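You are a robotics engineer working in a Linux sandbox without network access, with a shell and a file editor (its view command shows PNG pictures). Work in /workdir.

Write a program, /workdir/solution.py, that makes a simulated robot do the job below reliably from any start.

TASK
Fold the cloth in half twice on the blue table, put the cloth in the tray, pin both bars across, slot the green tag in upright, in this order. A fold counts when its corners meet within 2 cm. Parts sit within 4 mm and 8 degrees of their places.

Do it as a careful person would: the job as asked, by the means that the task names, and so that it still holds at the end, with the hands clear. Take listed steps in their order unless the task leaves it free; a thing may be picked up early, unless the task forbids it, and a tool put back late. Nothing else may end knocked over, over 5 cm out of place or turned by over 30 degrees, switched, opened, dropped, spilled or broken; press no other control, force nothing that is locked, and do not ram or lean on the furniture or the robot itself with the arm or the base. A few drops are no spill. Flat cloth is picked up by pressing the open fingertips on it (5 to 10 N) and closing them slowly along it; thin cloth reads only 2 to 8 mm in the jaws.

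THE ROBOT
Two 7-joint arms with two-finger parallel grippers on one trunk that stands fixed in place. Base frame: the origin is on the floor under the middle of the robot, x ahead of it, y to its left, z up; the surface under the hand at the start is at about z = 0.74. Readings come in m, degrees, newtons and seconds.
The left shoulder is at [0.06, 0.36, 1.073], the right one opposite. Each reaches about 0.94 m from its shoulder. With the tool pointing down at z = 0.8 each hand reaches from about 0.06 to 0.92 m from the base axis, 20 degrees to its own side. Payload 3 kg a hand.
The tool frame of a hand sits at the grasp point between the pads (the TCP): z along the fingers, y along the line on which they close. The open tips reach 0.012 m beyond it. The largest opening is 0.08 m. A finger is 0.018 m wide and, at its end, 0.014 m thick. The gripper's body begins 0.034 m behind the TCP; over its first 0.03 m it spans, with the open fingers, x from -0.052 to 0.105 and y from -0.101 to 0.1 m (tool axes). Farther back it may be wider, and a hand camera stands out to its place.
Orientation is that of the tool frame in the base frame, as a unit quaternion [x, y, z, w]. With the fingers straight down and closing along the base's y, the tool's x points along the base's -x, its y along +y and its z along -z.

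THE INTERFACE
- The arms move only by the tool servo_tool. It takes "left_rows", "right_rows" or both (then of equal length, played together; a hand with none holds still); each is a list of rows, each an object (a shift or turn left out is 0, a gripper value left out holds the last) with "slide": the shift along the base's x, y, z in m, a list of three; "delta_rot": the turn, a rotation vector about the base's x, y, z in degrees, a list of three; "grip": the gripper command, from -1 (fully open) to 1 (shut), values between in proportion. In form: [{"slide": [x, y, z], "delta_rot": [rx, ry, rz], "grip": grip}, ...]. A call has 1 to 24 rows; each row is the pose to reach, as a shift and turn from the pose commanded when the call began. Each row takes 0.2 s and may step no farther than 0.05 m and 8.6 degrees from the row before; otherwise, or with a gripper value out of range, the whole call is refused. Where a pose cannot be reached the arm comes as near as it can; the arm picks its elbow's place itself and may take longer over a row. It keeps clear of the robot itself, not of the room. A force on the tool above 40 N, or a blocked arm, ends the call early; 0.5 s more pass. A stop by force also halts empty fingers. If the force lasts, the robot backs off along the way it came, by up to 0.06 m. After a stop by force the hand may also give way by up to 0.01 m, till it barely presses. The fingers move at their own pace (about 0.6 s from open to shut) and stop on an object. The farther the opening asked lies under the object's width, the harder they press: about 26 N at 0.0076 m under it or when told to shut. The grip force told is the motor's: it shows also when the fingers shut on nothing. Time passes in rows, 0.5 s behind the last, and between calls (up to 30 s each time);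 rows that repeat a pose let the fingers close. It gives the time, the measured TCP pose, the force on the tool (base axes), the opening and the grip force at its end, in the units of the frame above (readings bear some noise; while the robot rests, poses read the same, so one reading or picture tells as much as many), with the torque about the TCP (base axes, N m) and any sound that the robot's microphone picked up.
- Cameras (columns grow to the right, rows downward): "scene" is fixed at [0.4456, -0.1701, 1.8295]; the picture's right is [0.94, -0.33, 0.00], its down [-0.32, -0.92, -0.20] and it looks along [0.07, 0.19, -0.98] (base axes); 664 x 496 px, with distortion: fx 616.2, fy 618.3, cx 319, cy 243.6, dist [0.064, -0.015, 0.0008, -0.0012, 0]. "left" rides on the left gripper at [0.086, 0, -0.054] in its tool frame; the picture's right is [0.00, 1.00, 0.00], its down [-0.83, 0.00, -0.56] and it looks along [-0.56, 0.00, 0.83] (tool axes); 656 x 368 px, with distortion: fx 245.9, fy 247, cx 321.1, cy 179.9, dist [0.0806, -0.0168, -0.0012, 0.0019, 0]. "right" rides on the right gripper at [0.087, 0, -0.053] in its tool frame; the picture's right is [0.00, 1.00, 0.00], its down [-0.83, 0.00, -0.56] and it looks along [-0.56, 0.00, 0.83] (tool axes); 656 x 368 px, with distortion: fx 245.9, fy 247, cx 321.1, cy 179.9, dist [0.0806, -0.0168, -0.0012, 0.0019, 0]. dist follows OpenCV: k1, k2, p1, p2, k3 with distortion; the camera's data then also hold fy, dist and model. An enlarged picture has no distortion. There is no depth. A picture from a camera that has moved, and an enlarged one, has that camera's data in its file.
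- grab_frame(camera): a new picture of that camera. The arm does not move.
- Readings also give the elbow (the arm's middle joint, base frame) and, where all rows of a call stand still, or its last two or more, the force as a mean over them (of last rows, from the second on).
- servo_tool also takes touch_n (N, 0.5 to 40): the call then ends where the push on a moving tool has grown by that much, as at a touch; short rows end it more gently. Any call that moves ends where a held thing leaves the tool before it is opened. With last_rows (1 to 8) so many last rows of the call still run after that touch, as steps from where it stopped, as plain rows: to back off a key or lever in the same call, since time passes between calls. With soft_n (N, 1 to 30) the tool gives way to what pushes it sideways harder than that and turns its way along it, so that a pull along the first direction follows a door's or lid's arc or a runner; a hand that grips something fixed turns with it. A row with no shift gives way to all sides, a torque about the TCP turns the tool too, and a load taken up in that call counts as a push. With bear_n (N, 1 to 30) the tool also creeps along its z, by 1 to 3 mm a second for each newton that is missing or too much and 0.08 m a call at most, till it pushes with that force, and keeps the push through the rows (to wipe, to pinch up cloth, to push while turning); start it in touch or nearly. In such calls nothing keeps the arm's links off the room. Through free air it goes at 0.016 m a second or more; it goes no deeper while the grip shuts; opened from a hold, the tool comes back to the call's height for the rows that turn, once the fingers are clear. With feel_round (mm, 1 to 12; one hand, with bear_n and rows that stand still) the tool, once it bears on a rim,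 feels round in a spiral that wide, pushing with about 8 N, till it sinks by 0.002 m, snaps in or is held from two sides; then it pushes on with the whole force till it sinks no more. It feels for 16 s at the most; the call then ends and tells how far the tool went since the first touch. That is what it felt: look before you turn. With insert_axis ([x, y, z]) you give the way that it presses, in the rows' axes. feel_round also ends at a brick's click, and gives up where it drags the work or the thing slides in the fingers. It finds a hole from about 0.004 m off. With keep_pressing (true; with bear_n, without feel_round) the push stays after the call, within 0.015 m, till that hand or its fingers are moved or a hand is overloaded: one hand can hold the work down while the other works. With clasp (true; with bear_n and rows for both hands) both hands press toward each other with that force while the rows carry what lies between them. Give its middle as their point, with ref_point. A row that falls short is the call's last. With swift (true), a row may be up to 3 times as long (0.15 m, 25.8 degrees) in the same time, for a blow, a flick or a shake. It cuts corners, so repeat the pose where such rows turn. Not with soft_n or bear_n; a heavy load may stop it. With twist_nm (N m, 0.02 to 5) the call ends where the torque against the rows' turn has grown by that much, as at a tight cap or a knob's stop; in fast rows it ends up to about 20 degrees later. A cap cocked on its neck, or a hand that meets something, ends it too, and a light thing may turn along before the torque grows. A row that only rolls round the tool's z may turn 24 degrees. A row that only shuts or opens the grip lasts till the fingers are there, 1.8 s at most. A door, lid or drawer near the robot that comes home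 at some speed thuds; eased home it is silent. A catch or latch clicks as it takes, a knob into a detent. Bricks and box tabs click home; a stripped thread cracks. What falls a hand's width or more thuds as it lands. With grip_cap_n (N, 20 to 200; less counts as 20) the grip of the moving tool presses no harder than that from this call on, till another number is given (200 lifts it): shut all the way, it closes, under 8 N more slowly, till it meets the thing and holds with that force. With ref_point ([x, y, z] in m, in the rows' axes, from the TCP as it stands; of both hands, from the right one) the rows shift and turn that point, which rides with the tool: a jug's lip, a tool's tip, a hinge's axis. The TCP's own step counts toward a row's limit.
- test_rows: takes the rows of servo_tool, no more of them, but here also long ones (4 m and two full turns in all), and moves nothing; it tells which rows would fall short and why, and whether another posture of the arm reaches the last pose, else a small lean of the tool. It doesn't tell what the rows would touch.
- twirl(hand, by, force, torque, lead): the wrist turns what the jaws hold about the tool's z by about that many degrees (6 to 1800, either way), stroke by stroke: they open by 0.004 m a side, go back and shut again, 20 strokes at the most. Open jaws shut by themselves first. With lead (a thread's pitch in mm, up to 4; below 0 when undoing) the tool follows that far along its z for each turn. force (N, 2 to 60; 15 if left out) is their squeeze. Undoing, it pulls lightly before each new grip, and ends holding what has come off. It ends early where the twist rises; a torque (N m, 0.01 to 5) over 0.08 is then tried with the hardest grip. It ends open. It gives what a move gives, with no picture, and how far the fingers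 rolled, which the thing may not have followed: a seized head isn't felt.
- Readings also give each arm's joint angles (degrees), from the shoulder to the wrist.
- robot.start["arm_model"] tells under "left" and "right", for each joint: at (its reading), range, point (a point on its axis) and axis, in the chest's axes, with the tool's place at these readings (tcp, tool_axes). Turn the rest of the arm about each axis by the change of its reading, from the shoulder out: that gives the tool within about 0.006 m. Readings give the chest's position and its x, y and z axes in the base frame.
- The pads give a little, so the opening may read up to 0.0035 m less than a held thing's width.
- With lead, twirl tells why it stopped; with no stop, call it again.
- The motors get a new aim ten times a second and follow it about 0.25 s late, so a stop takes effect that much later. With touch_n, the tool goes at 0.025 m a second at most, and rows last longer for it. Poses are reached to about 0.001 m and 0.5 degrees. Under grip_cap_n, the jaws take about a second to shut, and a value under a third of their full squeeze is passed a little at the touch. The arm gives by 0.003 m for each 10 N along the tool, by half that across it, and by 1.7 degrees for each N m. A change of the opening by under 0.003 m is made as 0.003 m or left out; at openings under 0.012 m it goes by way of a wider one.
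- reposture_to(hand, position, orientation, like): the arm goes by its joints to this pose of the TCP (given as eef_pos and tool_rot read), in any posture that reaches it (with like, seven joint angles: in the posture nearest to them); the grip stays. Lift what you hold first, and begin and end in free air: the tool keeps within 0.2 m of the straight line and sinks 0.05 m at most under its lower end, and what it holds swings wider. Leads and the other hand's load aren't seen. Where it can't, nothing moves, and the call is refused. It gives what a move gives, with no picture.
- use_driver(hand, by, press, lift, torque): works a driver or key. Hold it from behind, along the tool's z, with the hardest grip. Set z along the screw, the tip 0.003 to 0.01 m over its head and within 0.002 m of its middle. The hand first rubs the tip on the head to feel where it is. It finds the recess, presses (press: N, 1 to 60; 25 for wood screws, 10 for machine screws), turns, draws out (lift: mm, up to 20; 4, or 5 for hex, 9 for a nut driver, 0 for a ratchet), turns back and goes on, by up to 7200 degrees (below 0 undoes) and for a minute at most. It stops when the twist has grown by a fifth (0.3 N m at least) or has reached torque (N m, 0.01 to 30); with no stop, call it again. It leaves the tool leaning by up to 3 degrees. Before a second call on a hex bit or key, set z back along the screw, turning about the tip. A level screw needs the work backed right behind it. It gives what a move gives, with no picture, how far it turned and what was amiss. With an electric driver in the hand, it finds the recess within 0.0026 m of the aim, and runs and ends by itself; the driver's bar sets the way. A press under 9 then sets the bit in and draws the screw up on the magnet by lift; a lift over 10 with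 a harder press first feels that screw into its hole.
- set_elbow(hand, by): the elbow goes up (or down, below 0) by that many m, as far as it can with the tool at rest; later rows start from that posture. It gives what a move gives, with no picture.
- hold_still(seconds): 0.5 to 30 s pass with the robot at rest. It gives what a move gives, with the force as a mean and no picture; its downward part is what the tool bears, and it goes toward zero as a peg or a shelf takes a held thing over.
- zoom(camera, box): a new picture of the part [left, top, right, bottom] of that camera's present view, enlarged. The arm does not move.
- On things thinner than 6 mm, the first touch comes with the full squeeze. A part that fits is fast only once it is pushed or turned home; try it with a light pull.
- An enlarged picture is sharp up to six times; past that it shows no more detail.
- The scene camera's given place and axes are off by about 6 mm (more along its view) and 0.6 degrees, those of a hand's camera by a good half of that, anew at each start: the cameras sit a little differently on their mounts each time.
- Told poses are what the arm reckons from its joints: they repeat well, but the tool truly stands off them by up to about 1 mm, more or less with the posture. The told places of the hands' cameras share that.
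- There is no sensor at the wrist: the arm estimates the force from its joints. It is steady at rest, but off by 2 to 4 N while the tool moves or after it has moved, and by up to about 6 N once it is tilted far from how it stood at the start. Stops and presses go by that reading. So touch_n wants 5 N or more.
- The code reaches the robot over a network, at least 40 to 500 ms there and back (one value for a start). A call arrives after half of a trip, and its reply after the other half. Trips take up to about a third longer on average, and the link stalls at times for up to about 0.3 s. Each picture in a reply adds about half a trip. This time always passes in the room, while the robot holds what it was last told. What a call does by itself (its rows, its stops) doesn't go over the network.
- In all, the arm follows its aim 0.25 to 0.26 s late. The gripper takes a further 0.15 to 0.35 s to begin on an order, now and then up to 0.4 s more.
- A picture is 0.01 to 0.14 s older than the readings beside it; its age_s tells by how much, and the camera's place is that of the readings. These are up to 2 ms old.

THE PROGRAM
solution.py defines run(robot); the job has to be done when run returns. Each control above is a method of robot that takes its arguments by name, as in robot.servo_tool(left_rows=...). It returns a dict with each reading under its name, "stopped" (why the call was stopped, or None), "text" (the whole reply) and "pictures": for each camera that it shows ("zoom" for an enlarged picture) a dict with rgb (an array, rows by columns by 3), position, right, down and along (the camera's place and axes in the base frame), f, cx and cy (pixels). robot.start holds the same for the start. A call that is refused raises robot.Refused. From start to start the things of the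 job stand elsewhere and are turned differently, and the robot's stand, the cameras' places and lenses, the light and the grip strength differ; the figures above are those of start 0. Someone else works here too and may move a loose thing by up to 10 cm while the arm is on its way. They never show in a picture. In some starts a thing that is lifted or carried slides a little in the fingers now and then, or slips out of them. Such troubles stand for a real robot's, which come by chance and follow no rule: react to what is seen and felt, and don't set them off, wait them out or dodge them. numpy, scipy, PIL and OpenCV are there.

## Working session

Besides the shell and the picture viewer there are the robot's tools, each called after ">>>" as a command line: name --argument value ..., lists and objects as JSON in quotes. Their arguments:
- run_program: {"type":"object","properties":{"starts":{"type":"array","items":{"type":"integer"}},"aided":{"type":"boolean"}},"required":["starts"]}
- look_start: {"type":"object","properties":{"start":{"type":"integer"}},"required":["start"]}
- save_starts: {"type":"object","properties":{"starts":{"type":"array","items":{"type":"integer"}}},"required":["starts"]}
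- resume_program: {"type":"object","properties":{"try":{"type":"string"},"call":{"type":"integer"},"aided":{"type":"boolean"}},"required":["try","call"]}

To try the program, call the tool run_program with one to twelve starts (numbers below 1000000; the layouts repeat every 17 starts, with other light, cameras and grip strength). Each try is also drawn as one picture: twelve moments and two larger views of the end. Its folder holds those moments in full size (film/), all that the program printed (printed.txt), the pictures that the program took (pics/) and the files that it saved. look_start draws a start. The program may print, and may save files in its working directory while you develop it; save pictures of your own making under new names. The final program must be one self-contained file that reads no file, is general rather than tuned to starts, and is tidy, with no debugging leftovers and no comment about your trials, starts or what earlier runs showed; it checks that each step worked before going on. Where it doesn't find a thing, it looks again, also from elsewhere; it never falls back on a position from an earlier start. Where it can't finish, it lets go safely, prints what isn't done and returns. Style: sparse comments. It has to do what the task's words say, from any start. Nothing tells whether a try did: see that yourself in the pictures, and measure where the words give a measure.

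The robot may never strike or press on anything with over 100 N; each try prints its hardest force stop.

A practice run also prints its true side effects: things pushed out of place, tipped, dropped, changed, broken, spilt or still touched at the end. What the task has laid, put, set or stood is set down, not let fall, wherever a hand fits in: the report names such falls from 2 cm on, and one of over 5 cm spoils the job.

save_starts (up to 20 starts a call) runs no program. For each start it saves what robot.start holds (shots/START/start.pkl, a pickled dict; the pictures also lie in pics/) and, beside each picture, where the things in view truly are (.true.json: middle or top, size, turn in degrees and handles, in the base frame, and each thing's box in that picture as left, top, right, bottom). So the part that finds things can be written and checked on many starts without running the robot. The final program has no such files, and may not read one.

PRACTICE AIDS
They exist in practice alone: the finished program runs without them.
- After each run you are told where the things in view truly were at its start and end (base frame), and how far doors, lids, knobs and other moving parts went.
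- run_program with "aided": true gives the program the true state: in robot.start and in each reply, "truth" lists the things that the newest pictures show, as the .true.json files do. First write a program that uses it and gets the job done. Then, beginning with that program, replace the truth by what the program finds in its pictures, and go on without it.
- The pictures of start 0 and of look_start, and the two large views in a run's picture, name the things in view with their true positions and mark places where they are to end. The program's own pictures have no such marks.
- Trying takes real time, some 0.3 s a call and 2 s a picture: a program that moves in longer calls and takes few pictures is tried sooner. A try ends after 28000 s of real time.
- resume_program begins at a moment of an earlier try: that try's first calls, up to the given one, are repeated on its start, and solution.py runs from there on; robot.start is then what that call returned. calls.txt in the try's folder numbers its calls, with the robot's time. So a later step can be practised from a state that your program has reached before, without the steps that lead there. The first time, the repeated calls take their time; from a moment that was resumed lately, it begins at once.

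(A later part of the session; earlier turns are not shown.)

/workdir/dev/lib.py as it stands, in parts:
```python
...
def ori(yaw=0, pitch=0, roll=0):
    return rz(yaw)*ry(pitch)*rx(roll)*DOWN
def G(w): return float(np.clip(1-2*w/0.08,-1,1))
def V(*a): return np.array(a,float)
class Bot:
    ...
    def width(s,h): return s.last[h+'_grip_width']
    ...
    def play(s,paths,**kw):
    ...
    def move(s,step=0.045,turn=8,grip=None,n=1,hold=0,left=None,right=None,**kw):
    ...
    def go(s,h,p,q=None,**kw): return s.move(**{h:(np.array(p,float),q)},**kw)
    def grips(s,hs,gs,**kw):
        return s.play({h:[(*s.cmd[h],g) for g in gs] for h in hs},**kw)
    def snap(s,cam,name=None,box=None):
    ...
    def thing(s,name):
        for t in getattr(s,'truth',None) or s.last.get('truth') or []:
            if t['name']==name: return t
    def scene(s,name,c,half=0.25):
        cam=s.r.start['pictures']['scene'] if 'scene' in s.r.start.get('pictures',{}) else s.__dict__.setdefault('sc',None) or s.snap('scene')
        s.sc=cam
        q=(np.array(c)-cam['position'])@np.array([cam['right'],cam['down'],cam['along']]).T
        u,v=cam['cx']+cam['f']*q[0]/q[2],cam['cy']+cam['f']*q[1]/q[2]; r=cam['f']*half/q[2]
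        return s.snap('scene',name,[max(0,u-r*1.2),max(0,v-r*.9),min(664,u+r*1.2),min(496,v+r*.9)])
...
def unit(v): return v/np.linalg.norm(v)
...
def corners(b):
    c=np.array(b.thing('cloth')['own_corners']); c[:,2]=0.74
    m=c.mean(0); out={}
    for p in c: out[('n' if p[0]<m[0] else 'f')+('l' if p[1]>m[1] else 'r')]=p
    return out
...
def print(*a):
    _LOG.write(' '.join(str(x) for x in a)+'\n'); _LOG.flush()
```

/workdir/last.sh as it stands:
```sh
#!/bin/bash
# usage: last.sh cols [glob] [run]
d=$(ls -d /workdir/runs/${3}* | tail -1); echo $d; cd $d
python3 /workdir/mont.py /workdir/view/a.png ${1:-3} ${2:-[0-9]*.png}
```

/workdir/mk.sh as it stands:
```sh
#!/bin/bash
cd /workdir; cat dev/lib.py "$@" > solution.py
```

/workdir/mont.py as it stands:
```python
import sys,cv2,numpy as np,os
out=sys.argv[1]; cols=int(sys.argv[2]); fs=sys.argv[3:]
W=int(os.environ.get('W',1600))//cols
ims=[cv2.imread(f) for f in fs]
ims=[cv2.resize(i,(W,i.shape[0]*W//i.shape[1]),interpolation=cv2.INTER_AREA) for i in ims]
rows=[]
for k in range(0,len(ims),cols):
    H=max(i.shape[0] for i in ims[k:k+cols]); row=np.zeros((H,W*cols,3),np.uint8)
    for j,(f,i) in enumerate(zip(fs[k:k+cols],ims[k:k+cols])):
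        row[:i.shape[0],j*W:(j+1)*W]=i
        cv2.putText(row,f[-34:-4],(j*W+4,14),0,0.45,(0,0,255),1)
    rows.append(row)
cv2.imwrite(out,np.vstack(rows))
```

View /workdir/view/a.png

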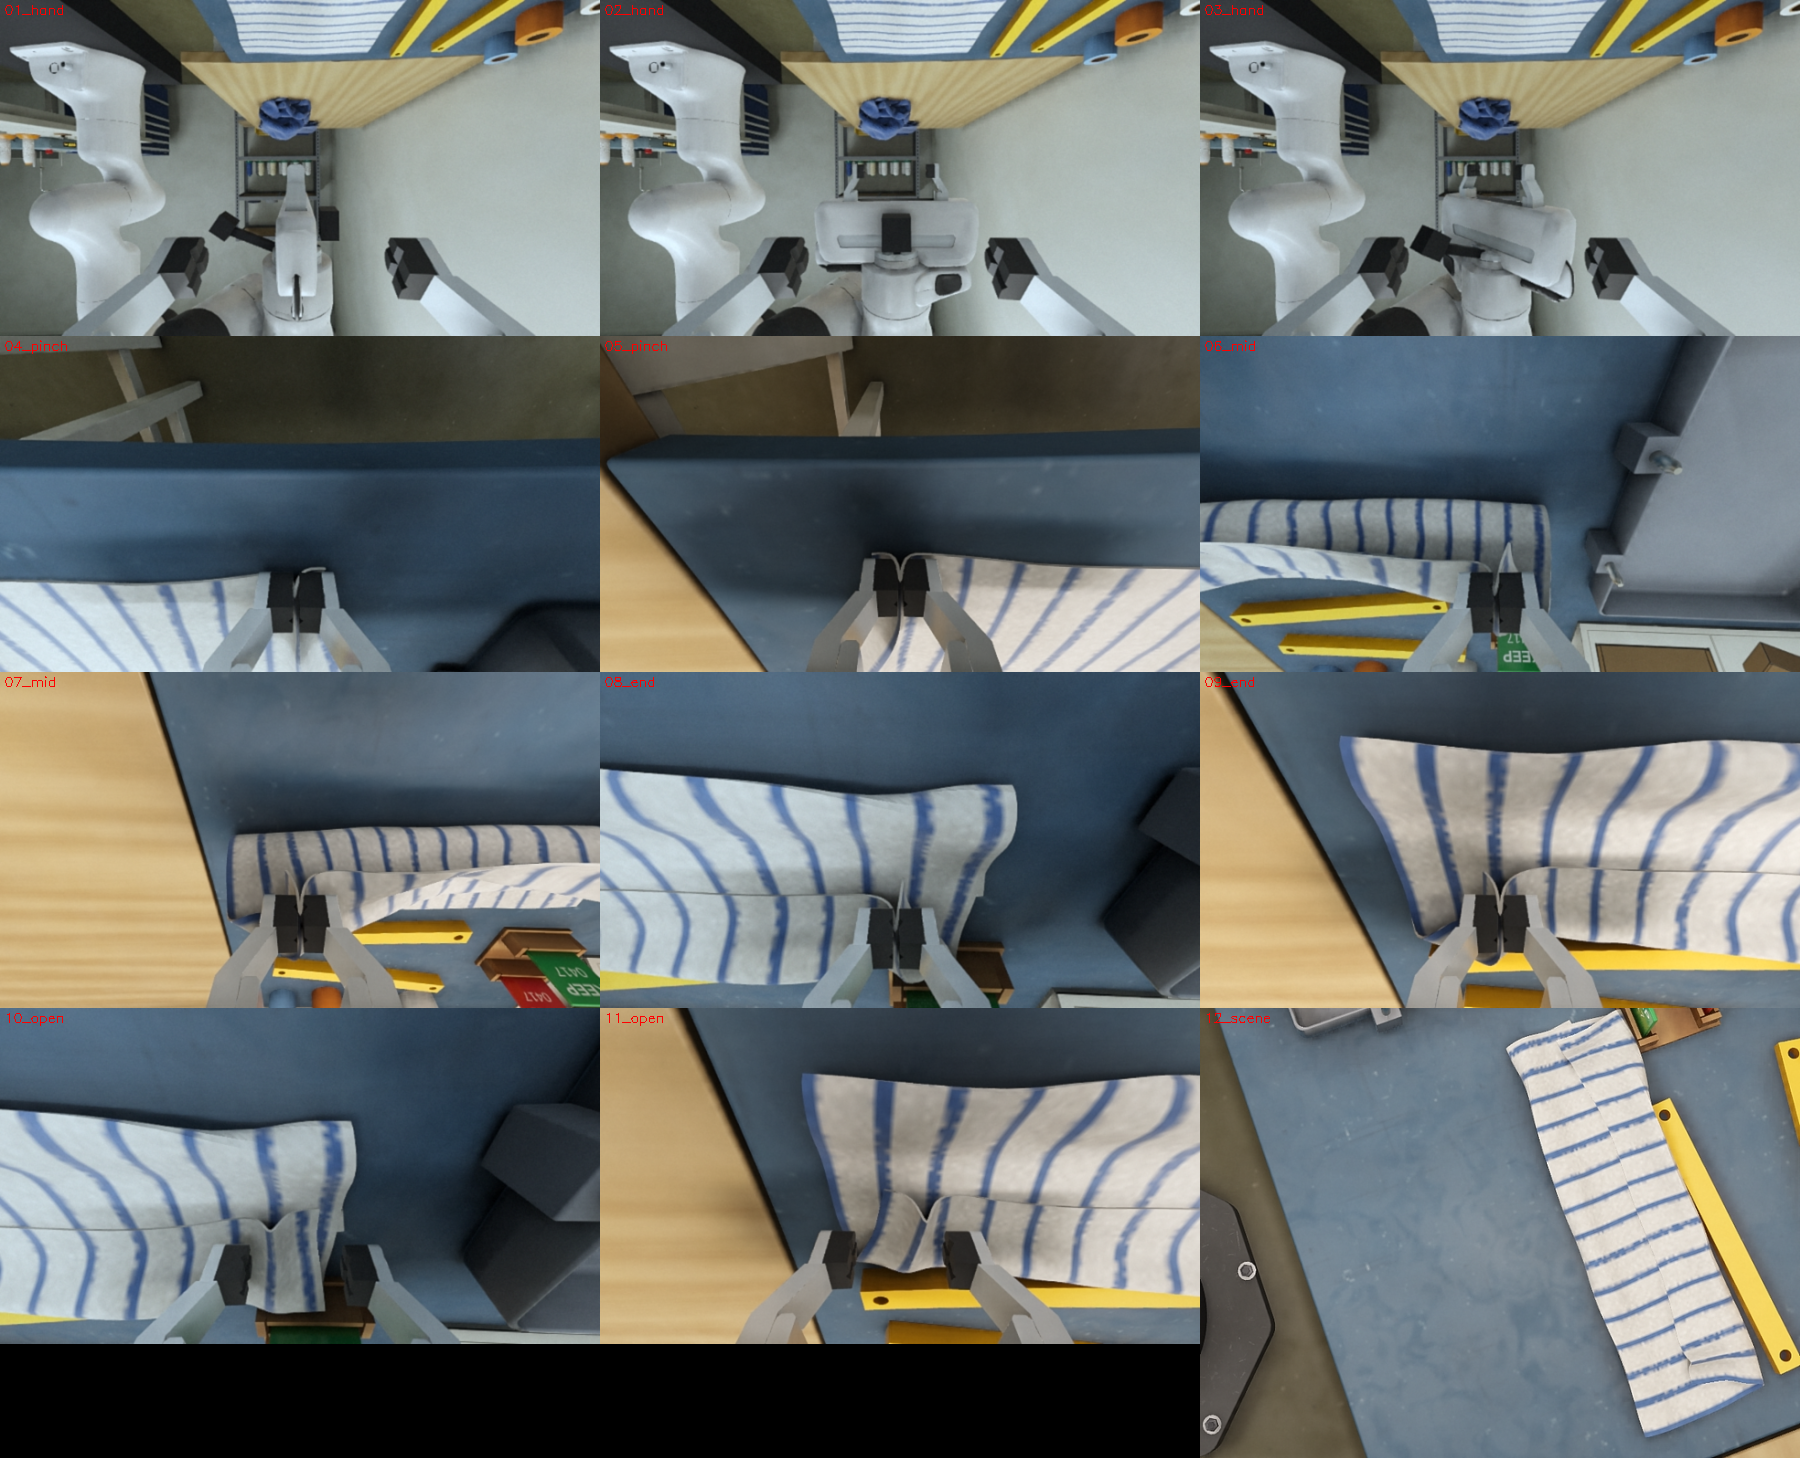

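```bash
cd /workdir; cat >> dev/lib.py <<'EOF'
def pinch(b,T,w0=0.04,force=5,n=8):
    b.move(**{h:(p+Z*0.08,q) for h,(p,q) in T.items()},grip=G(w0))
    b.move(**{h:(p+Z*0.026,q) for h,(p,q) in T.items()},step=0.02)
    for h in T: b.go(h,b.cmd[h][0]-V(0,0,0.018),step=0.002,touch_n=5)
    b.play({h:[(b.cmd[h][0],b.cmd[h][1],G(w0))]*3+[(b.cmd[h][0],b.cmd[h][1],G(w0*max(0,1-(i+1)/n))) for i in range(n+2)] for h in T},bear_n=force)
def drape(b,hs,d,run,zend,N=20):
    S={h:b.cmd[h] for h in hs}
    b.play({h:[(p+d*run*t+Z*(zend-p[2])*t**1.3,q,1) for t in np.arange(1,N+1)/N] for h,(p,q) in S.items()})
def gaps(b):
    c=np.array(b.thing('cloth')['own_corners'])
    print('GAPS',[f'{i}{j}:{np.linalg.norm(c[i]-c[j])*1000:.0f}' for i in range(4) for j in range(i)])
def park(b): b.move(left=(V(0.45,0.5,1.0),ori()),right=(V(0.45,-0.55,1.0),ori()))
EOF
cat > dev/e4.py <<'EOF'
def run(robot):
    b=Bot(robot); t0=time.time()
    c=corners(b)
    L=(c['nl']+c['fl'])/2; Rr=(c['nr']+c['fr'])/2
    ey=unit(L-Rr); ex=V(ey[1],-ey[0],0); yaw=np.degrees(np.arctan2(ex[1],ex[0]))
    H=('left','right')
    pinch(b,{'left':(L-ey*0.03,ori(yaw+90)),'right':(Rr+ey*0.03,ori(yaw-90))})
    for h in H: b.snap(h,'pinch')
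    b.move(**{h:(b.cmd[h][0]+Z*0.125,None) for h in H},step=0.012)
    b.move(**{h:(b.cmd[h][0]+ex*0.03,None) for h in H},step=0.012)
    for h in H: b.snap(h,'hang')
    drape(b,H,-ex,0.15,0.76)
    for h in H: b.snap(h,'end')
    b.grips(H,[G(0.04)]*4)
    b.move(**{h:(b.cmd[h][0]+Z*0.06,None) for h in H},step=0.02)
    park(b)
    b.scene('scene',[0.5,-0.13,0.74],0.22); gaps(b)
    c=np.array(b.thing('cloth')['own_corners']); c[:,2]=0.74
    l=c[c[:,1]>c[:,1].mean()].mean(0); r=c[c[:,1]<c[:,1].mean()].mean(0)
    ey=unit(l-r); ex=V(ey[1],-ey[0],0); yaw=np.degrees(np.arctan2(ex[1],ex[0]))
    h='left'
    pinch(b,{h:((l+r)/2-ex*0.06,ori(yaw))})
    b.snap(h,'pinch2')
    b.go('right',V(0.45,-0.38,0.88),ori(90,-30))
    b.go(h,b.cmd[h][0]+Z*0.175,step=0.012)
    b.go(h,b.cmd[h][0]-ey*0.06,step=0.012)
    b.snap(h,'hang2'); b.snap('right','hang2')
    drape(b,[h],ey,0.20,0.765,24)
    b.snap(h,'end2')
    b.grips([h],[G(0.04)]*4)
    b.go(h,b.cmd[h][0]+Z*0.06,step=0.02)
    park(b)
    b.scene('scene',[0.5,-0.1,0.74],0.15); gaps(b)
    print('real',time.time()-t0)
EOF
./mk.sh dev/e4.py
```

```text
(no output)
```

>>> run_program --starts '[0]' --aided true

```text
start 0: the program ran to its end; ended at 81 s after 34 calls; force stops 0; side effects: none; picture: runs/008_start0/film.png
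truly, at the start (base frame, m): cloth middle [0.53, -0.129, 0.741], its own corners [[0.395, 0.058, 0.741], [0.396, -0.302, 0.742], [0.656, -0.311, 0.741], [0.655, 0.049, 0.741]], 100% lying open; blue table top [0.649, 0.315, 0.74], turned -90.0 degrees; tray top [0.545, 0.215, 0.744], turned -90.0 degrees; keeper bar middle [0.703, -0.179, 0.748], turned -86.0 degrees; keeper bar middle [0.805, -0.166, 0.748], turned -99.0 degrees; green tag middle [0.705, 0.03, 0.78], turned -90.0 degrees; tray middle [0.539, 0.215, 0.767], turned -90.0 degrees; leaflet middle [0.843, 0.325, 0.873], turned -90.0 degrees; swatch pad middle [0.6, 0.415, 0.752], turned -180.0 degrees; binding roll middle [0.46, 0.415, 0.756], turned 90.0 degrees; red tag middle [0.765, 0.03, 0.78], turned -90.0 degrees; brown mailer right inner wall middle [0.52, 0.514, 0.741], turned to 0.0 degrees (shut 90.0, open 0.0); brown mailer right wall top middle [0.52, 0.545, 0.741], turned to 0.0 degrees (shut 90.0, open 0.0); brown mailer right back ear middle [0.612, 0.582, 0.741], turned to 0.0 degrees (shut 90.0, open 0.0); brown mailer right outer wall middle [0.52, 0.578, 0.741], turned to 0.0 degrees (shut 90.0, open 0.0)
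truly, at the end (base frame, m): cloth middle [0.457, -0.129, 0.742], its own corners [[0.515, 0.056, 0.741], [0.513, -0.299, 0.741], [0.519, -0.309, 0.742], [0.515, 0.047, 0.743]], 53% lying open; blue table top [0.649, 0.315, 0.74], turned -90.0 degrees; tray top [0.545, 0.215, 0.744], turned -90.0 degrees; keeper bar middle [0.703, -0.179, 0.748], turned -86.0 degrees; keeper bar middle [0.805, -0.166, 0.748], turned -99.0 degrees; green tag middle [0.705, 0.03, 0.78], turned -90.0 degrees; binding roll middle [0.46, 0.415, 0.756], turned 90.0 degrees; brown mailer right inner wall middle [0.52, 0.514, 0.741], turned to 0.0 degrees (shut 90.0, open 0.0); brown mailer right wall top middle [0.52, 0.545, 0.741], turned to 0.0 degrees (shut 90.0, open 0.0); brown mailer right front ear middle [0.428, 0.582, 0.741], turned to -0.0 degrees (shut 90.0, open 0.0); brown mailer right outer wall middle [0.52, 0.578, 0.741], turned to 0.0 degrees (shut 90.0, open 0.0); blue t-shirt middle [0.464, -0.744, 0.786], its own corners (two of the hem, then the upper outer ends) [[0.562, -0.786, 0.742], [0.53, -0.768, 0.741], [0.561, -0.704, 0.77], [0.56, -0.718, 0.744]], the middle of its top edge [0.405, -0.723, 0.819], 13% lying open; swatch pad middle [0.6, 0.415, 0.752], turned -180.0 degrees; brown mailer right back ear middle [0.612, 0.582, 0.741], turned to 0.0 degrees (shut 90.0, open 0.0); brown mailer front wall middle [0.427, 0.71, 0.741], turned to 0.0 degrees (shut 90.0, open 0.0); brown mailer middle [0.52, 0.71, 0.741], turned -90.0 degrees
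truly, parts that move: brown mailer right inner wall turns from 90 (shut) to 0 (open) degrees: 0 at the start, 0 to 0 on the way, 0 at the end; brown mailer right wall top turns from 90 (shut) to 0 (open) degrees: 0 at the start, 0 to 0 on the way, 0 at the end; brown mailer right back ear turns from 90 (shut) to 0 (open) degrees: 0 at the start, 0 to 0 on the way, 0 at the end; brown mailer right outer wall turns from 90 (shut) to 0 (open) degrees: 0 at the start, 0 to 0 on the way, 0 at the end; brown mailer front wall turns from 90 (shut) to 0 (open) degrees: 0 at the start, 0 to 0 on the way, 0 at the end; brown mailer back wall turns from 90 (shut) to 0 (open) degrees: -0 at the start, -0 to -0 on the way, -0 at the end; brown mailer left outer wall turns from 90 (shut) to 0 (open) degrees: 0 at the start, 0 to 0 on the way, 0 at the end; brown mailer right front ear turns from 90 (shut) to 0 (open) degrees: -0 at the start, -0 to -0 on the way, -0 at the end
```

```bash
cd /workdir; W=1800 ./last.sh 3; cut -c1-190 $(ls -d runs/*|tail -1)/log.txt | uniq | grep -v 'w=0.040'
```

```text
/workdir/runs/008_start0
t=25.5 l p=[0.5257 0.0242 0.7537] c=[0.5257 0.0242 0.7537] F=[ 0.6 -0.5  4.6] w=0.0023 gf=25.5 | r p=[ 0.5256 -0.2759  0.7526] c=[ 0.5256 -0.2759  0.7526] F=[-1.7  0.6  4.1] w=0.0023 gf=25.9
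pinch cloth [[0.413, 0.058, 0.741], [0.415, -0.303, 0.742], [0.638, -0.311, 0.741], [0.634, 0.05, 0.741]] top 0.757 open 0.9 ctr [0.53, -0.129, 0.742]
t=29.9 l p=[0.5247 0.0232 0.8768] c=[0.5257 0.0242 0.8787] F=[ 1.1 -0.3 -1.3] w=0.0023 gf=26.1 | r p=[ 0.5253 -0.2765  0.8762] c=[ 0.5256 -0.2759  0.8776] F=[ 0.7  0.5 -1.5] w=0.0023 gf=25.7
t=31.3 l p=[0.5548 0.024  0.8761] c=[0.5557 0.0243 0.8787] F=[-0.3 -0.1  0.4] w=0.0023 gf=26.1 | r p=[ 0.5551 -0.276   0.876 ] c=[ 0.5556 -0.2758  0.8776] F=[-2.5 -0.2 -0.8] w=0.0023 gf=25.6
hang cloth [[0.548, 0.058, 0.75], [0.55, -0.301, 0.752], [0.554, -0.31, 0.752], [0.557, 0.043, 0.753]] top 0.88 open 0.11 ctr [0.557, -0.129, 0.812]
hang cloth [[0.551, 0.058, 0.75], [0.551, -0.301, 0.751], [0.555, -0.31, 0.751], [0.558, 0.044, 0.753]] top 0.88 open 0.1 ctr [0.558, -0.129, 0.812]
t=36.7 l p=[0.4053 0.0234 0.7586] c=[0.4057 0.0239 0.76  ] F=[1.1 1.3 0.8] w=0.0023 gf=25.7 | r p=[ 0.4053 -0.2763  0.7588] c=[ 0.4056 -0.2762  0.76  ] F=[-1.7 -1.   0.6] w=0.0023 gf=25.8 
end cloth [[0.514, 0.059, 0.741], [0.514, -0.301, 0.741], [0.519, -0.31, 0.742], [0.513, 0.049, 0.743]] top 0.763 open 0.52 ctr [0.457, -0.129, 0.743]
scene cloth [[0.515, 0.058, 0.741], [0.514, -0.301, 0.741], [0.519, -0.311, 0.742], [0.514, 0.049, 0.743]] top 0.756 open 0.54 ctr [0.457, -0.129, 0.742]
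GAPS ['10:359', '20:369', '21:11', '30:9', '31:350', '32:360']
t=57.7 l p=[ 0.4553 -0.1275  0.7544] c=[ 0.4553 -0.1275  0.7544] F=[0.  0.1 4.4] w=0.0 gf=20.4 
pinch2 cloth [[0.515, 0.053, 0.741], [0.514, -0.297, 0.741], [0.519, -0.306, 0.742], [0.515, 0.044, 0.743]] top 0.756 open 0.52 ctr [0.457, -0.13, 0.743]
t=64.9 l p=[ 0.4552 -0.127   0.9264] c=[ 0.4553 -0.1275  0.9294] F=[-0.1  0.2  0.6] w=0.0 gf=20.4 
t=66.6 l p=[ 0.4544 -0.1871  0.9265] c=[ 0.4556 -0.1875  0.9294] F=[ 0.6  2.  -1.2] w=0.0 gf=20.7 
hang2 cloth [[0.515, 0.056, 0.741], [0.513, -0.299, 0.741], [0.519, -0.309, 0.742], [0.515, 0.047, 0.743]] top 0.756 open 0.53 ctr [0.457, -0.129, 0.742]
t=73.0 l p=[0.454  0.0128 0.762 ] c=[0.4545 0.0125 0.765 ] F=[ 0.1  2.1 -0.9] w=0.0 gf=20.5 
end2 cloth [[0.515, 0.056, 0.741], [0.513, -0.299, 0.741], [0.519, -0.309, 0.742], [0.515, 0.047, 0.743]] top 0.756 open 0.53 ctr [0.457, -0.129, 0.742]
scene cloth [[0.515, 0.056, 0.741], [0.513, -0.299, 0.741], [0.519, -0.309, 0.742], [0.515, 0.047, 0.743]] top 0.756 open 0.53 ctr [0.457, -0.129, 0.742]
GAPS ['10:355', '20:365', '21:12', '30:9', '31:346', '32:356']
real 174.69220519065857
```

View /workdir/view/a.png

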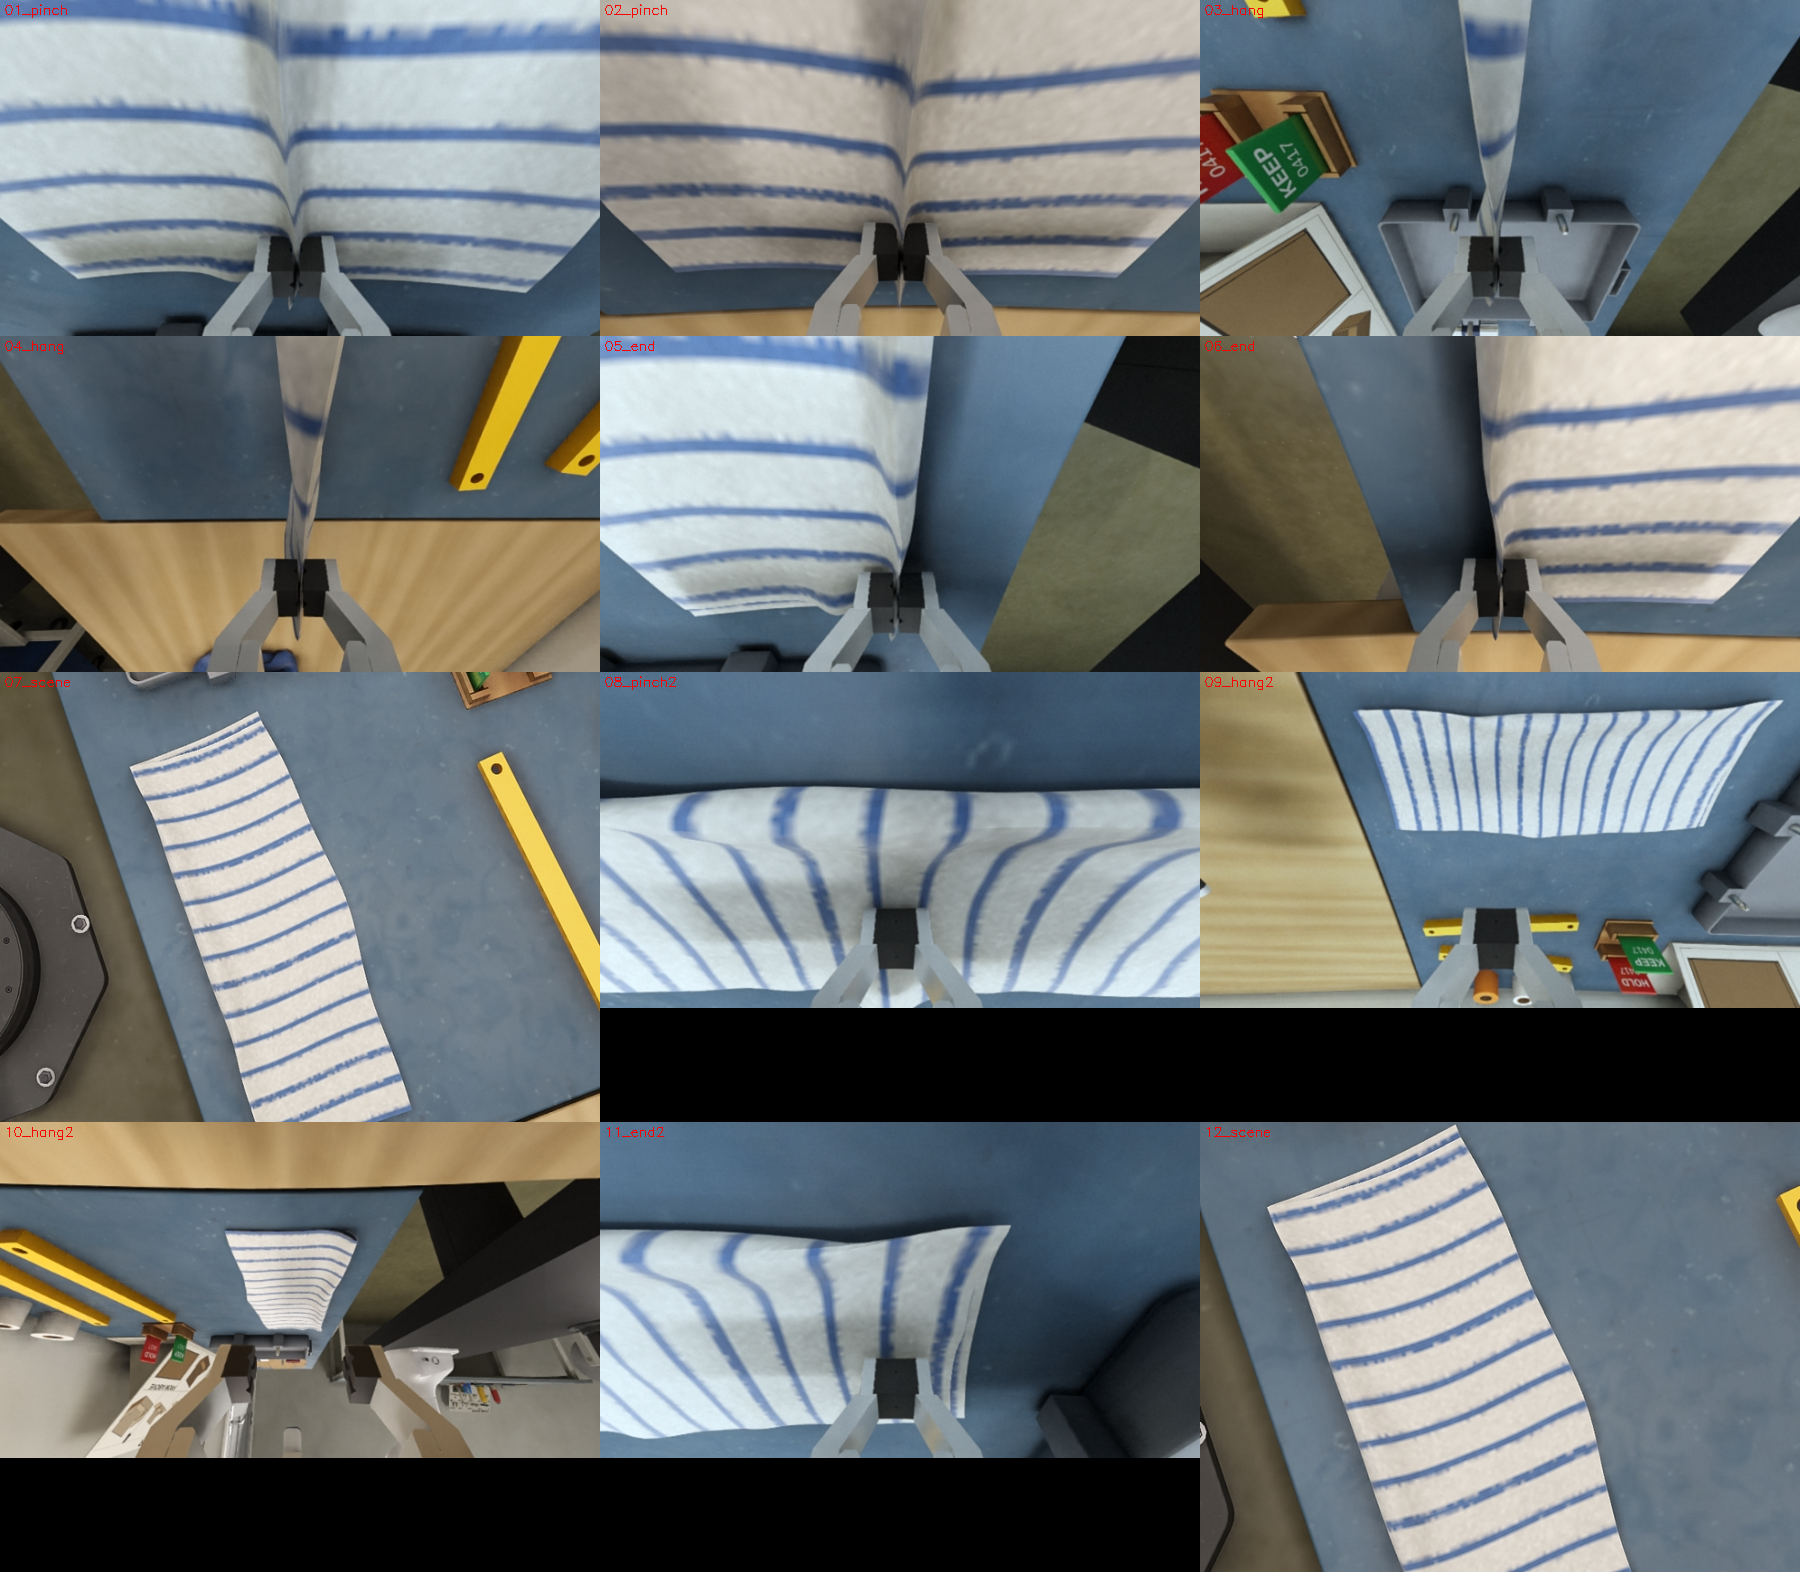

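```bash
cd /workdir; sed -n 16,24p runs/008_start0/calls.txt; cat > dev/e5.py <<'EOF'
def run(robot):
    b=Bot(robot); t0=time.time()
    h='left'
    for w0,F in [(0.06,6),(0.06,9),(0.08,9)]:
        b.snap('scene')
        c=np.array(b.thing('cloth')['own_corners']); c[:,2]=0.74
        l=c[c[:,1]>c[:,1].mean()].mean(0); r=c[c[:,1]<c[:,1].mean()].mean(0)
        ey=unit(l-r); ex=V(ey[1],-ey[0],0); yaw=np.degrees(np.arctan2(ex[1],ex[0]))
        print('TRY',w0,F)
        pinch(b,{h:((l+r)/2-ex*0.06,ori(yaw))},w0,F,12)
        b.snap(h,'pinch2')
        if b.width(h)>0.001: break
        b.go(h,b.cmd[h][0]+Z*0.05)
    b.go('right',V(0.45,-0.38,0.88),ori(90,-30))
    b.go(h,b.cmd[h][0]+Z*0.175,step=0.012)
    b.go(h,b.cmd[h][0]-ey*0.06,step=0.012)
    b.snap(h,'hang2'); b.snap('right','hang2')
    drape(b,[h],ey,0.20,0.765,24)
    b.snap(h,'end2')
    b.grips([h],[G(0.04)]*4)
    b.go(h,b.cmd[h][0]+Z*0.06,step=0.02)
    park(b)
    b.scene('scene',[0.5,-0.1,0.74],0.15); gaps(b)
    print('real',time.time()-t0)
EOF
./mk.sh dev/e5.py
```

```text
16 40.8 s servo_tool
17 43.9 s servo_tool
18 44.1 s zoom
19 49.4 s servo_tool
20 51.5 s servo_tool
21 53.7 s servo_tool
22 57.7 s servo_tool
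23 57.9 s grab_frame
24 61.2 s servo_tool
```

>>> resume_program --try "008_start0" --call 17 --aided true

```text
start 0: the program ran to its end; ended at 82 s after 18 calls; force stops 0; side effects: none; picture: runs/009_start0/film.png
truly, at the start (base frame, m): cloth middle [0.53, -0.129, 0.741], its own corners [[0.395, 0.058, 0.741], [0.396, -0.302, 0.742], [0.656, -0.311, 0.741], [0.655, 0.049, 0.741]], 100% lying open; blue table top [0.649, 0.315, 0.74], turned -90.0 degrees; tray top [0.545, 0.215, 0.744], turned -90.0 degrees; keeper bar middle [0.703, -0.179, 0.748], turned -86.0 degrees; keeper bar middle [0.805, -0.166, 0.748], turned -99.0 degrees; green tag middle [0.705, 0.03, 0.78], turned -90.0 degrees; tray middle [0.539, 0.215, 0.767], turned -90.0 degrees; leaflet middle [0.843, 0.325, 0.873], turned -90.0 degrees; swatch pad middle [0.6, 0.415, 0.752], turned -180.0 degrees; binding roll middle [0.46, 0.415, 0.756], turned 90.0 degrees; red tag middle [0.765, 0.03, 0.78], turned -90.0 degrees; brown mailer right inner wall middle [0.52, 0.514, 0.741], turned to 0.0 degrees (shut 90.0, open 0.0); brown mailer right wall top middle [0.52, 0.545, 0.741], turned to 0.0 degrees (shut 90.0, open 0.0); brown mailer right back ear middle [0.612, 0.582, 0.741], turned to 0.0 degrees (shut 90.0, open 0.0); brown mailer right outer wall middle [0.52, 0.578, 0.741], turned to 0.0 degrees (shut 90.0, open 0.0)
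truly, at the end (base frame, m): cloth middle [0.439, -0.075, 0.753], its own corners [[0.452, -0.084, 0.741], [0.357, -0.18, 0.741], [0.552, -0.124, 0.741], [0.492, -0.127, 0.741]], 31% lying open; blue table top [0.649, 0.315, 0.74], turned -90.0 degrees; tray top [0.545, 0.215, 0.744], turned -90.0 degrees; keeper bar middle [0.703, -0.179, 0.748], turned -86.0 degrees; keeper bar middle [0.805, -0.166, 0.748], turned -99.0 degrees; green tag middle [0.705, 0.03, 0.78], turned -90.0 degrees; binding roll middle [0.46, 0.415, 0.756], turned 90.0 degrees; brown mailer right inner wall middle [0.52, 0.514, 0.741], turned to 0.0 degrees (shut 90.0, open 0.0); brown mailer right wall top middle [0.52, 0.545, 0.741], turned to 0.0 degrees (shut 90.0, open 0.0); brown mailer right front ear middle [0.428, 0.582, 0.741], turned to -0.0 degrees (shut 90.0, open 0.0); brown mailer right outer wall middle [0.52, 0.578, 0.741], turned to 0.0 degrees (shut 90.0, open 0.0); blue t-shirt middle [0.464, -0.744, 0.786], its own corners (two of the hem, then the upper outer ends) [[0.562, -0.786, 0.742], [0.53, -0.768, 0.741], [0.561, -0.704, 0.77], [0.56, -0.718, 0.744]], the middle of its top edge [0.405, -0.723, 0.819], 13% lying open; swatch pad middle [0.6, 0.415, 0.752], turned -180.0 degrees; brown mailer right back ear middle [0.612, 0.582, 0.741], turned to 0.0 degrees (shut 90.0, open 0.0); brown mailer front wall middle [0.427, 0.71, 0.741], turned to 0.0 degrees (shut 90.0, open 0.0); brown mailer middle [0.52, 0.71, 0.741], turned -90.0 degrees
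truly, parts that move: brown mailer right inner wall turns from 90 (shut) to 0 (open) degrees: 0 at the start, 0 to 0 on the way, 0 at the end; brown mailer right wall top turns from 90 (shut) to 0 (open) degrees: 0 at the start, 0 to 0 on the way, 0 at the end; brown mailer right back ear turns from 90 (shut) to 0 (open) degrees: 0 at the start, 0 to 0 on the way, 0 at the end; brown mailer right outer wall turns from 90 (shut) to 0 (open) degrees: 0 at the start, 0 to 0 on the way, 0 at the end; brown mailer back wall turns from 90 (shut) to 0 (open) degrees: -0 at the start, -0 to -0 on the way, -0 at the end; brown mailer right lid wing turns from 90 (shut) to 0 (open) degrees: 0 at the start, 0 to 0 on the way, 0 at the end; brown mailer right front ear turns from 90 (shut) to 0 (open) degrees: -0 at the start, -0 to -0 on the way, -0 at the end; brown mailer front wall turns from 90 (shut) to 0 (open) degrees: 0 at the start, 0 to 0 on the way, 0 at the end
```

```bash
cd /workdir; W=1800 ./last.sh 3; cut -c1-190 $(ls -d runs/*|tail -1)/log.txt | uniq 
```

```text
/workdir/runs/009_start0
TRY 0.06 6
t=48.8 l p=[ 0.455  -0.1272  0.8204] c=[ 0.4555 -0.1266  0.82  ] F=[-0.5  0.9 -0.5] w=0.0602 gf=0.1 
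t=50.1 l p=[ 0.4552 -0.1273  0.7671] c=[ 0.4555 -0.1266  0.766 ] F=[-0.4  0.4  0.9] w=0.0602 gf=0.1 
t=52.8 l p=[ 0.4558 -0.1278  0.7545] c=[ 0.4558 -0.1278  0.7545] F=[ 0.6 -0.9 -0.8] w=0.0602 gf=0.1 stopped in row 10 (left hand): the force on the tool changed by as much as was asked; the 
t=59.3 l p=[ 0.4561 -0.1273  0.7541] c=[ 0.4561 -0.1273  0.7541] F=[0.  1.4 7.1] w=0.0108 gf=24.7 
pinch2 cloth [[0.516, 0.036, 0.741], [0.515, -0.28, 0.741], [0.521, -0.285, 0.743], [0.516, 0.025, 0.743]] top 0.78 open 0.47 ctr [0.458, -0.129, 0.744]
t=62.9 r p=[ 0.4498 -0.3792  0.8801] c=[ 0.45 -0.38  0.88] F=[-1.9  0.8  0.9] w=0.0403 gf=0.0 
t=66.6 l p=[ 0.455  -0.1263  0.9254] c=[ 0.4561 -0.1273  0.9291] F=[ 0.6  1.3 -1.5] w=0.0106 gf=23.6 
t=68.3 l p=[ 0.4551 -0.1866  0.9253] c=[ 0.4564 -0.1873  0.9291] F=[ 0.6 -0.1 -1.4] w=0.0106 gf=24.5 
hang2 cloth [[0.441, -0.098, 0.741], [0.446, -0.215, 0.741], [0.526, -0.16, 0.763], [0.482, -0.174, 0.753]] top 0.934 open 0.15 ctr [0.444, -0.183, 0.822]
hang2 cloth [[0.441, -0.098, 0.741], [0.446, -0.216, 0.741], [0.527, -0.163, 0.763], [0.483, -0.175, 0.753]] top 0.934 open 0.16 ctr [0.444, -0.183, 0.822]
t=74.5 l p=[0.4545 0.013  0.7615] c=[0.4553 0.0127 0.765 ] F=[0.7 0.2 0.6] w=0.0106 gf=23.9 
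end2 cloth [[0.452, -0.084, 0.741], [0.357, -0.18, 0.741], [0.551, -0.118, 0.741], [0.493, -0.127, 0.741]] top 0.783 open 0.29 ctr [0.439, -0.073, 0.753]
t=76.8 l p=[0.4545 0.0131 0.7615] c=[0.4553 0.0127 0.765 ] F=[0.9 0.3 0.4] w=0.0397 gf=0.0 
t=78.2 l p=[0.4545 0.0128 0.8216] c=[0.4553 0.0127 0.825 ] F=[ 1.2 -0.6 -0.3] w=0.0397 gf=0.1 
t=81.4 l p=[0.4495 0.5009 0.996 ] c=[0.45 0.5  1.  ] F=[0.9 0.3 0.3] w=0.0397 gf=0.0 | r p=[ 0.4498 -0.5497  1.    ] c=[ 0.45 -0.55  1.  ] F=[-0.5  0.9 -0.4] w=0.0403 gf=0.0 
scene cloth [[0.452, -0.084, 0.741], [0.357, -0.18, 0.741], [0.552, -0.124, 0.741], [0.492, -0.127, 0.741]] top 0.782 open 0.31 ctr [0.439, -0.075, 0.753]
GAPS ['10:135', '20:108', '21:203', '30:59', '31:145', '32:60']
real 91.74604964256287
```

View /workdir/view/a.png

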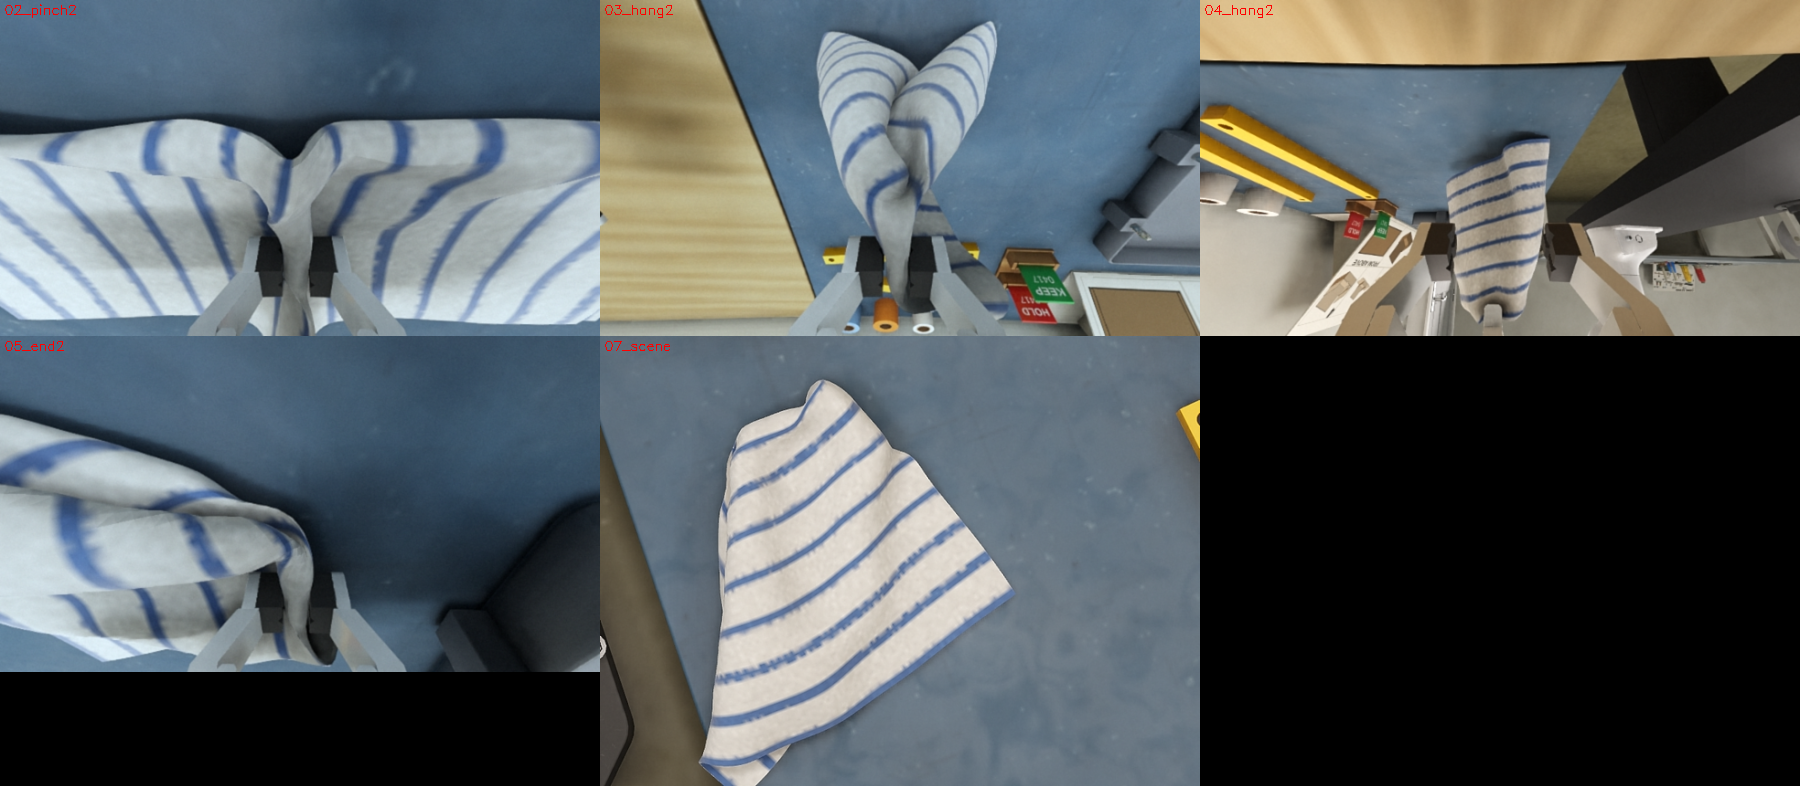

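```bash
cd /workdir; python3 -c "
import cv2,numpy as np
a=cv2.imread('runs/009_start0/02_pinch2.png')[110:368,200:450]
b=cv2.imread('runs/009_start0/03_hang2.png')[110:368,200:450]
c=cv2.imread('runs/004_start0/03_b.png')[110:368,200:450]
cv2.imwrite('view/a.png',cv2.resize(np.hstack([a,b,c]),None,fx=2.2,fy=2.2,interpolation=cv2.INTER_CUBIC))"
```

```text
(no output)
```

View /workdir/view/a.png

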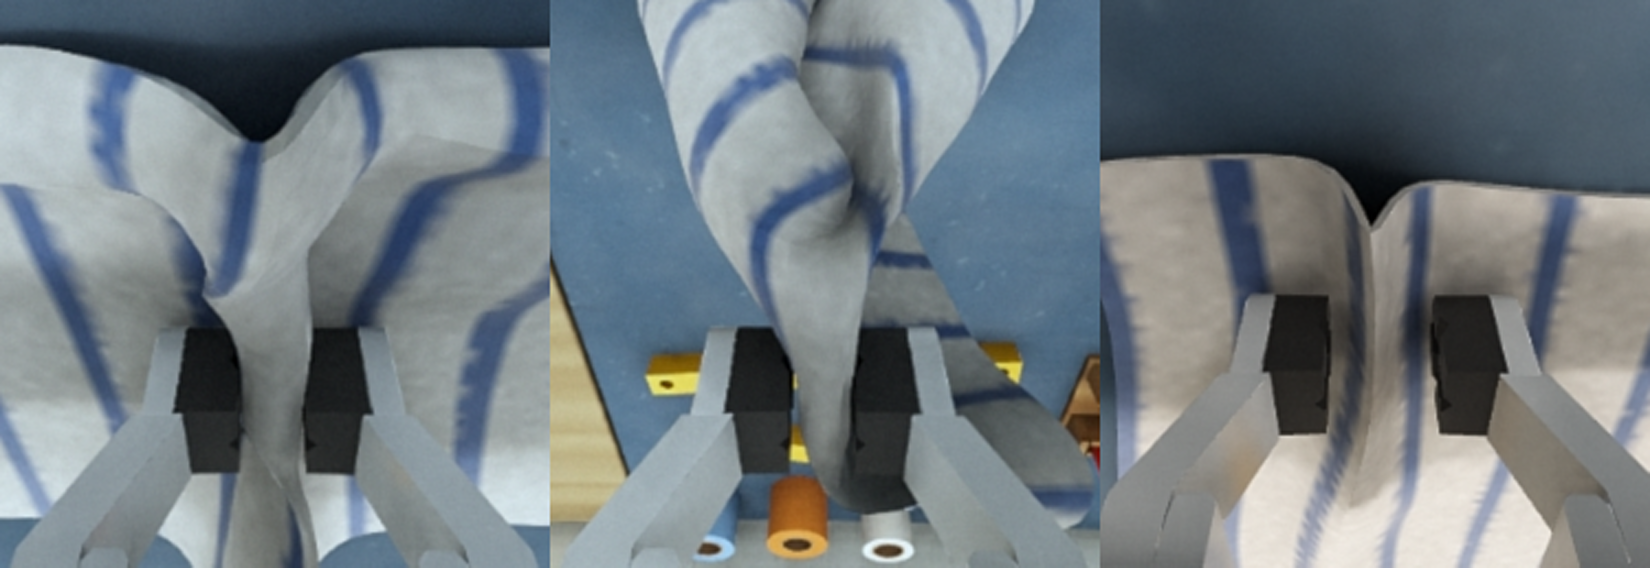

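```bash
cd /workdir; cat > dev/e6.py <<'EOF'
def run(robot):
    b=Bot(robot); t0=time.time(); h='right'
    b.move(left=(V(0.45,0.4,1.0),ori()))
    for k,s in enumerate([180,172,188,164,196,180]):
        w0=0.05 if k<5 else 0.07
        b.snap('scene'); c=corners(b)
        ey=unit(c['nl']-c['nr']); ex=V(ey[1],-ey[0],0); yaw=np.degrees(np.arctan2(ex[1],ex[0]))
        p=(c['nr']+c['nl'])/2+ey*(s-180)/1000+ex*0.03
        print('TEST',s)
        b.go(h,p+Z*0.05,ori(yaw),grip=G(w0),hold=2); b.go(h,p+Z*0.022)
        b.go(h,b.cmd[h][0]-V(0,0,0.018),step=0.002,touch_n=5)
        b.grips([h],[G(w0)]*2,bear_n=5)
        b.snap(h,f'flat{s}',[230,130,420,300])
        b.grips([h],[G(w0*(1-i/8)) for i in range(1,5)],bear_n=5)
        b.snap(h,f'half{s}',[230,130,420,300])
        b.grips([h],[G(w0*(1-i/8)) for i in range(5,9)],bear_n=5)
        b.snap(h,f'shut{s}',[230,130,420,300])
        b.grips([h],[G(w0)]*3,bear_n=5)
        b.go(h,b.cmd[h][0]+Z*0.03)
    print('real',time.time()-t0)
EOF
./mk.sh dev/e6.py
```

```text
(no output)
```

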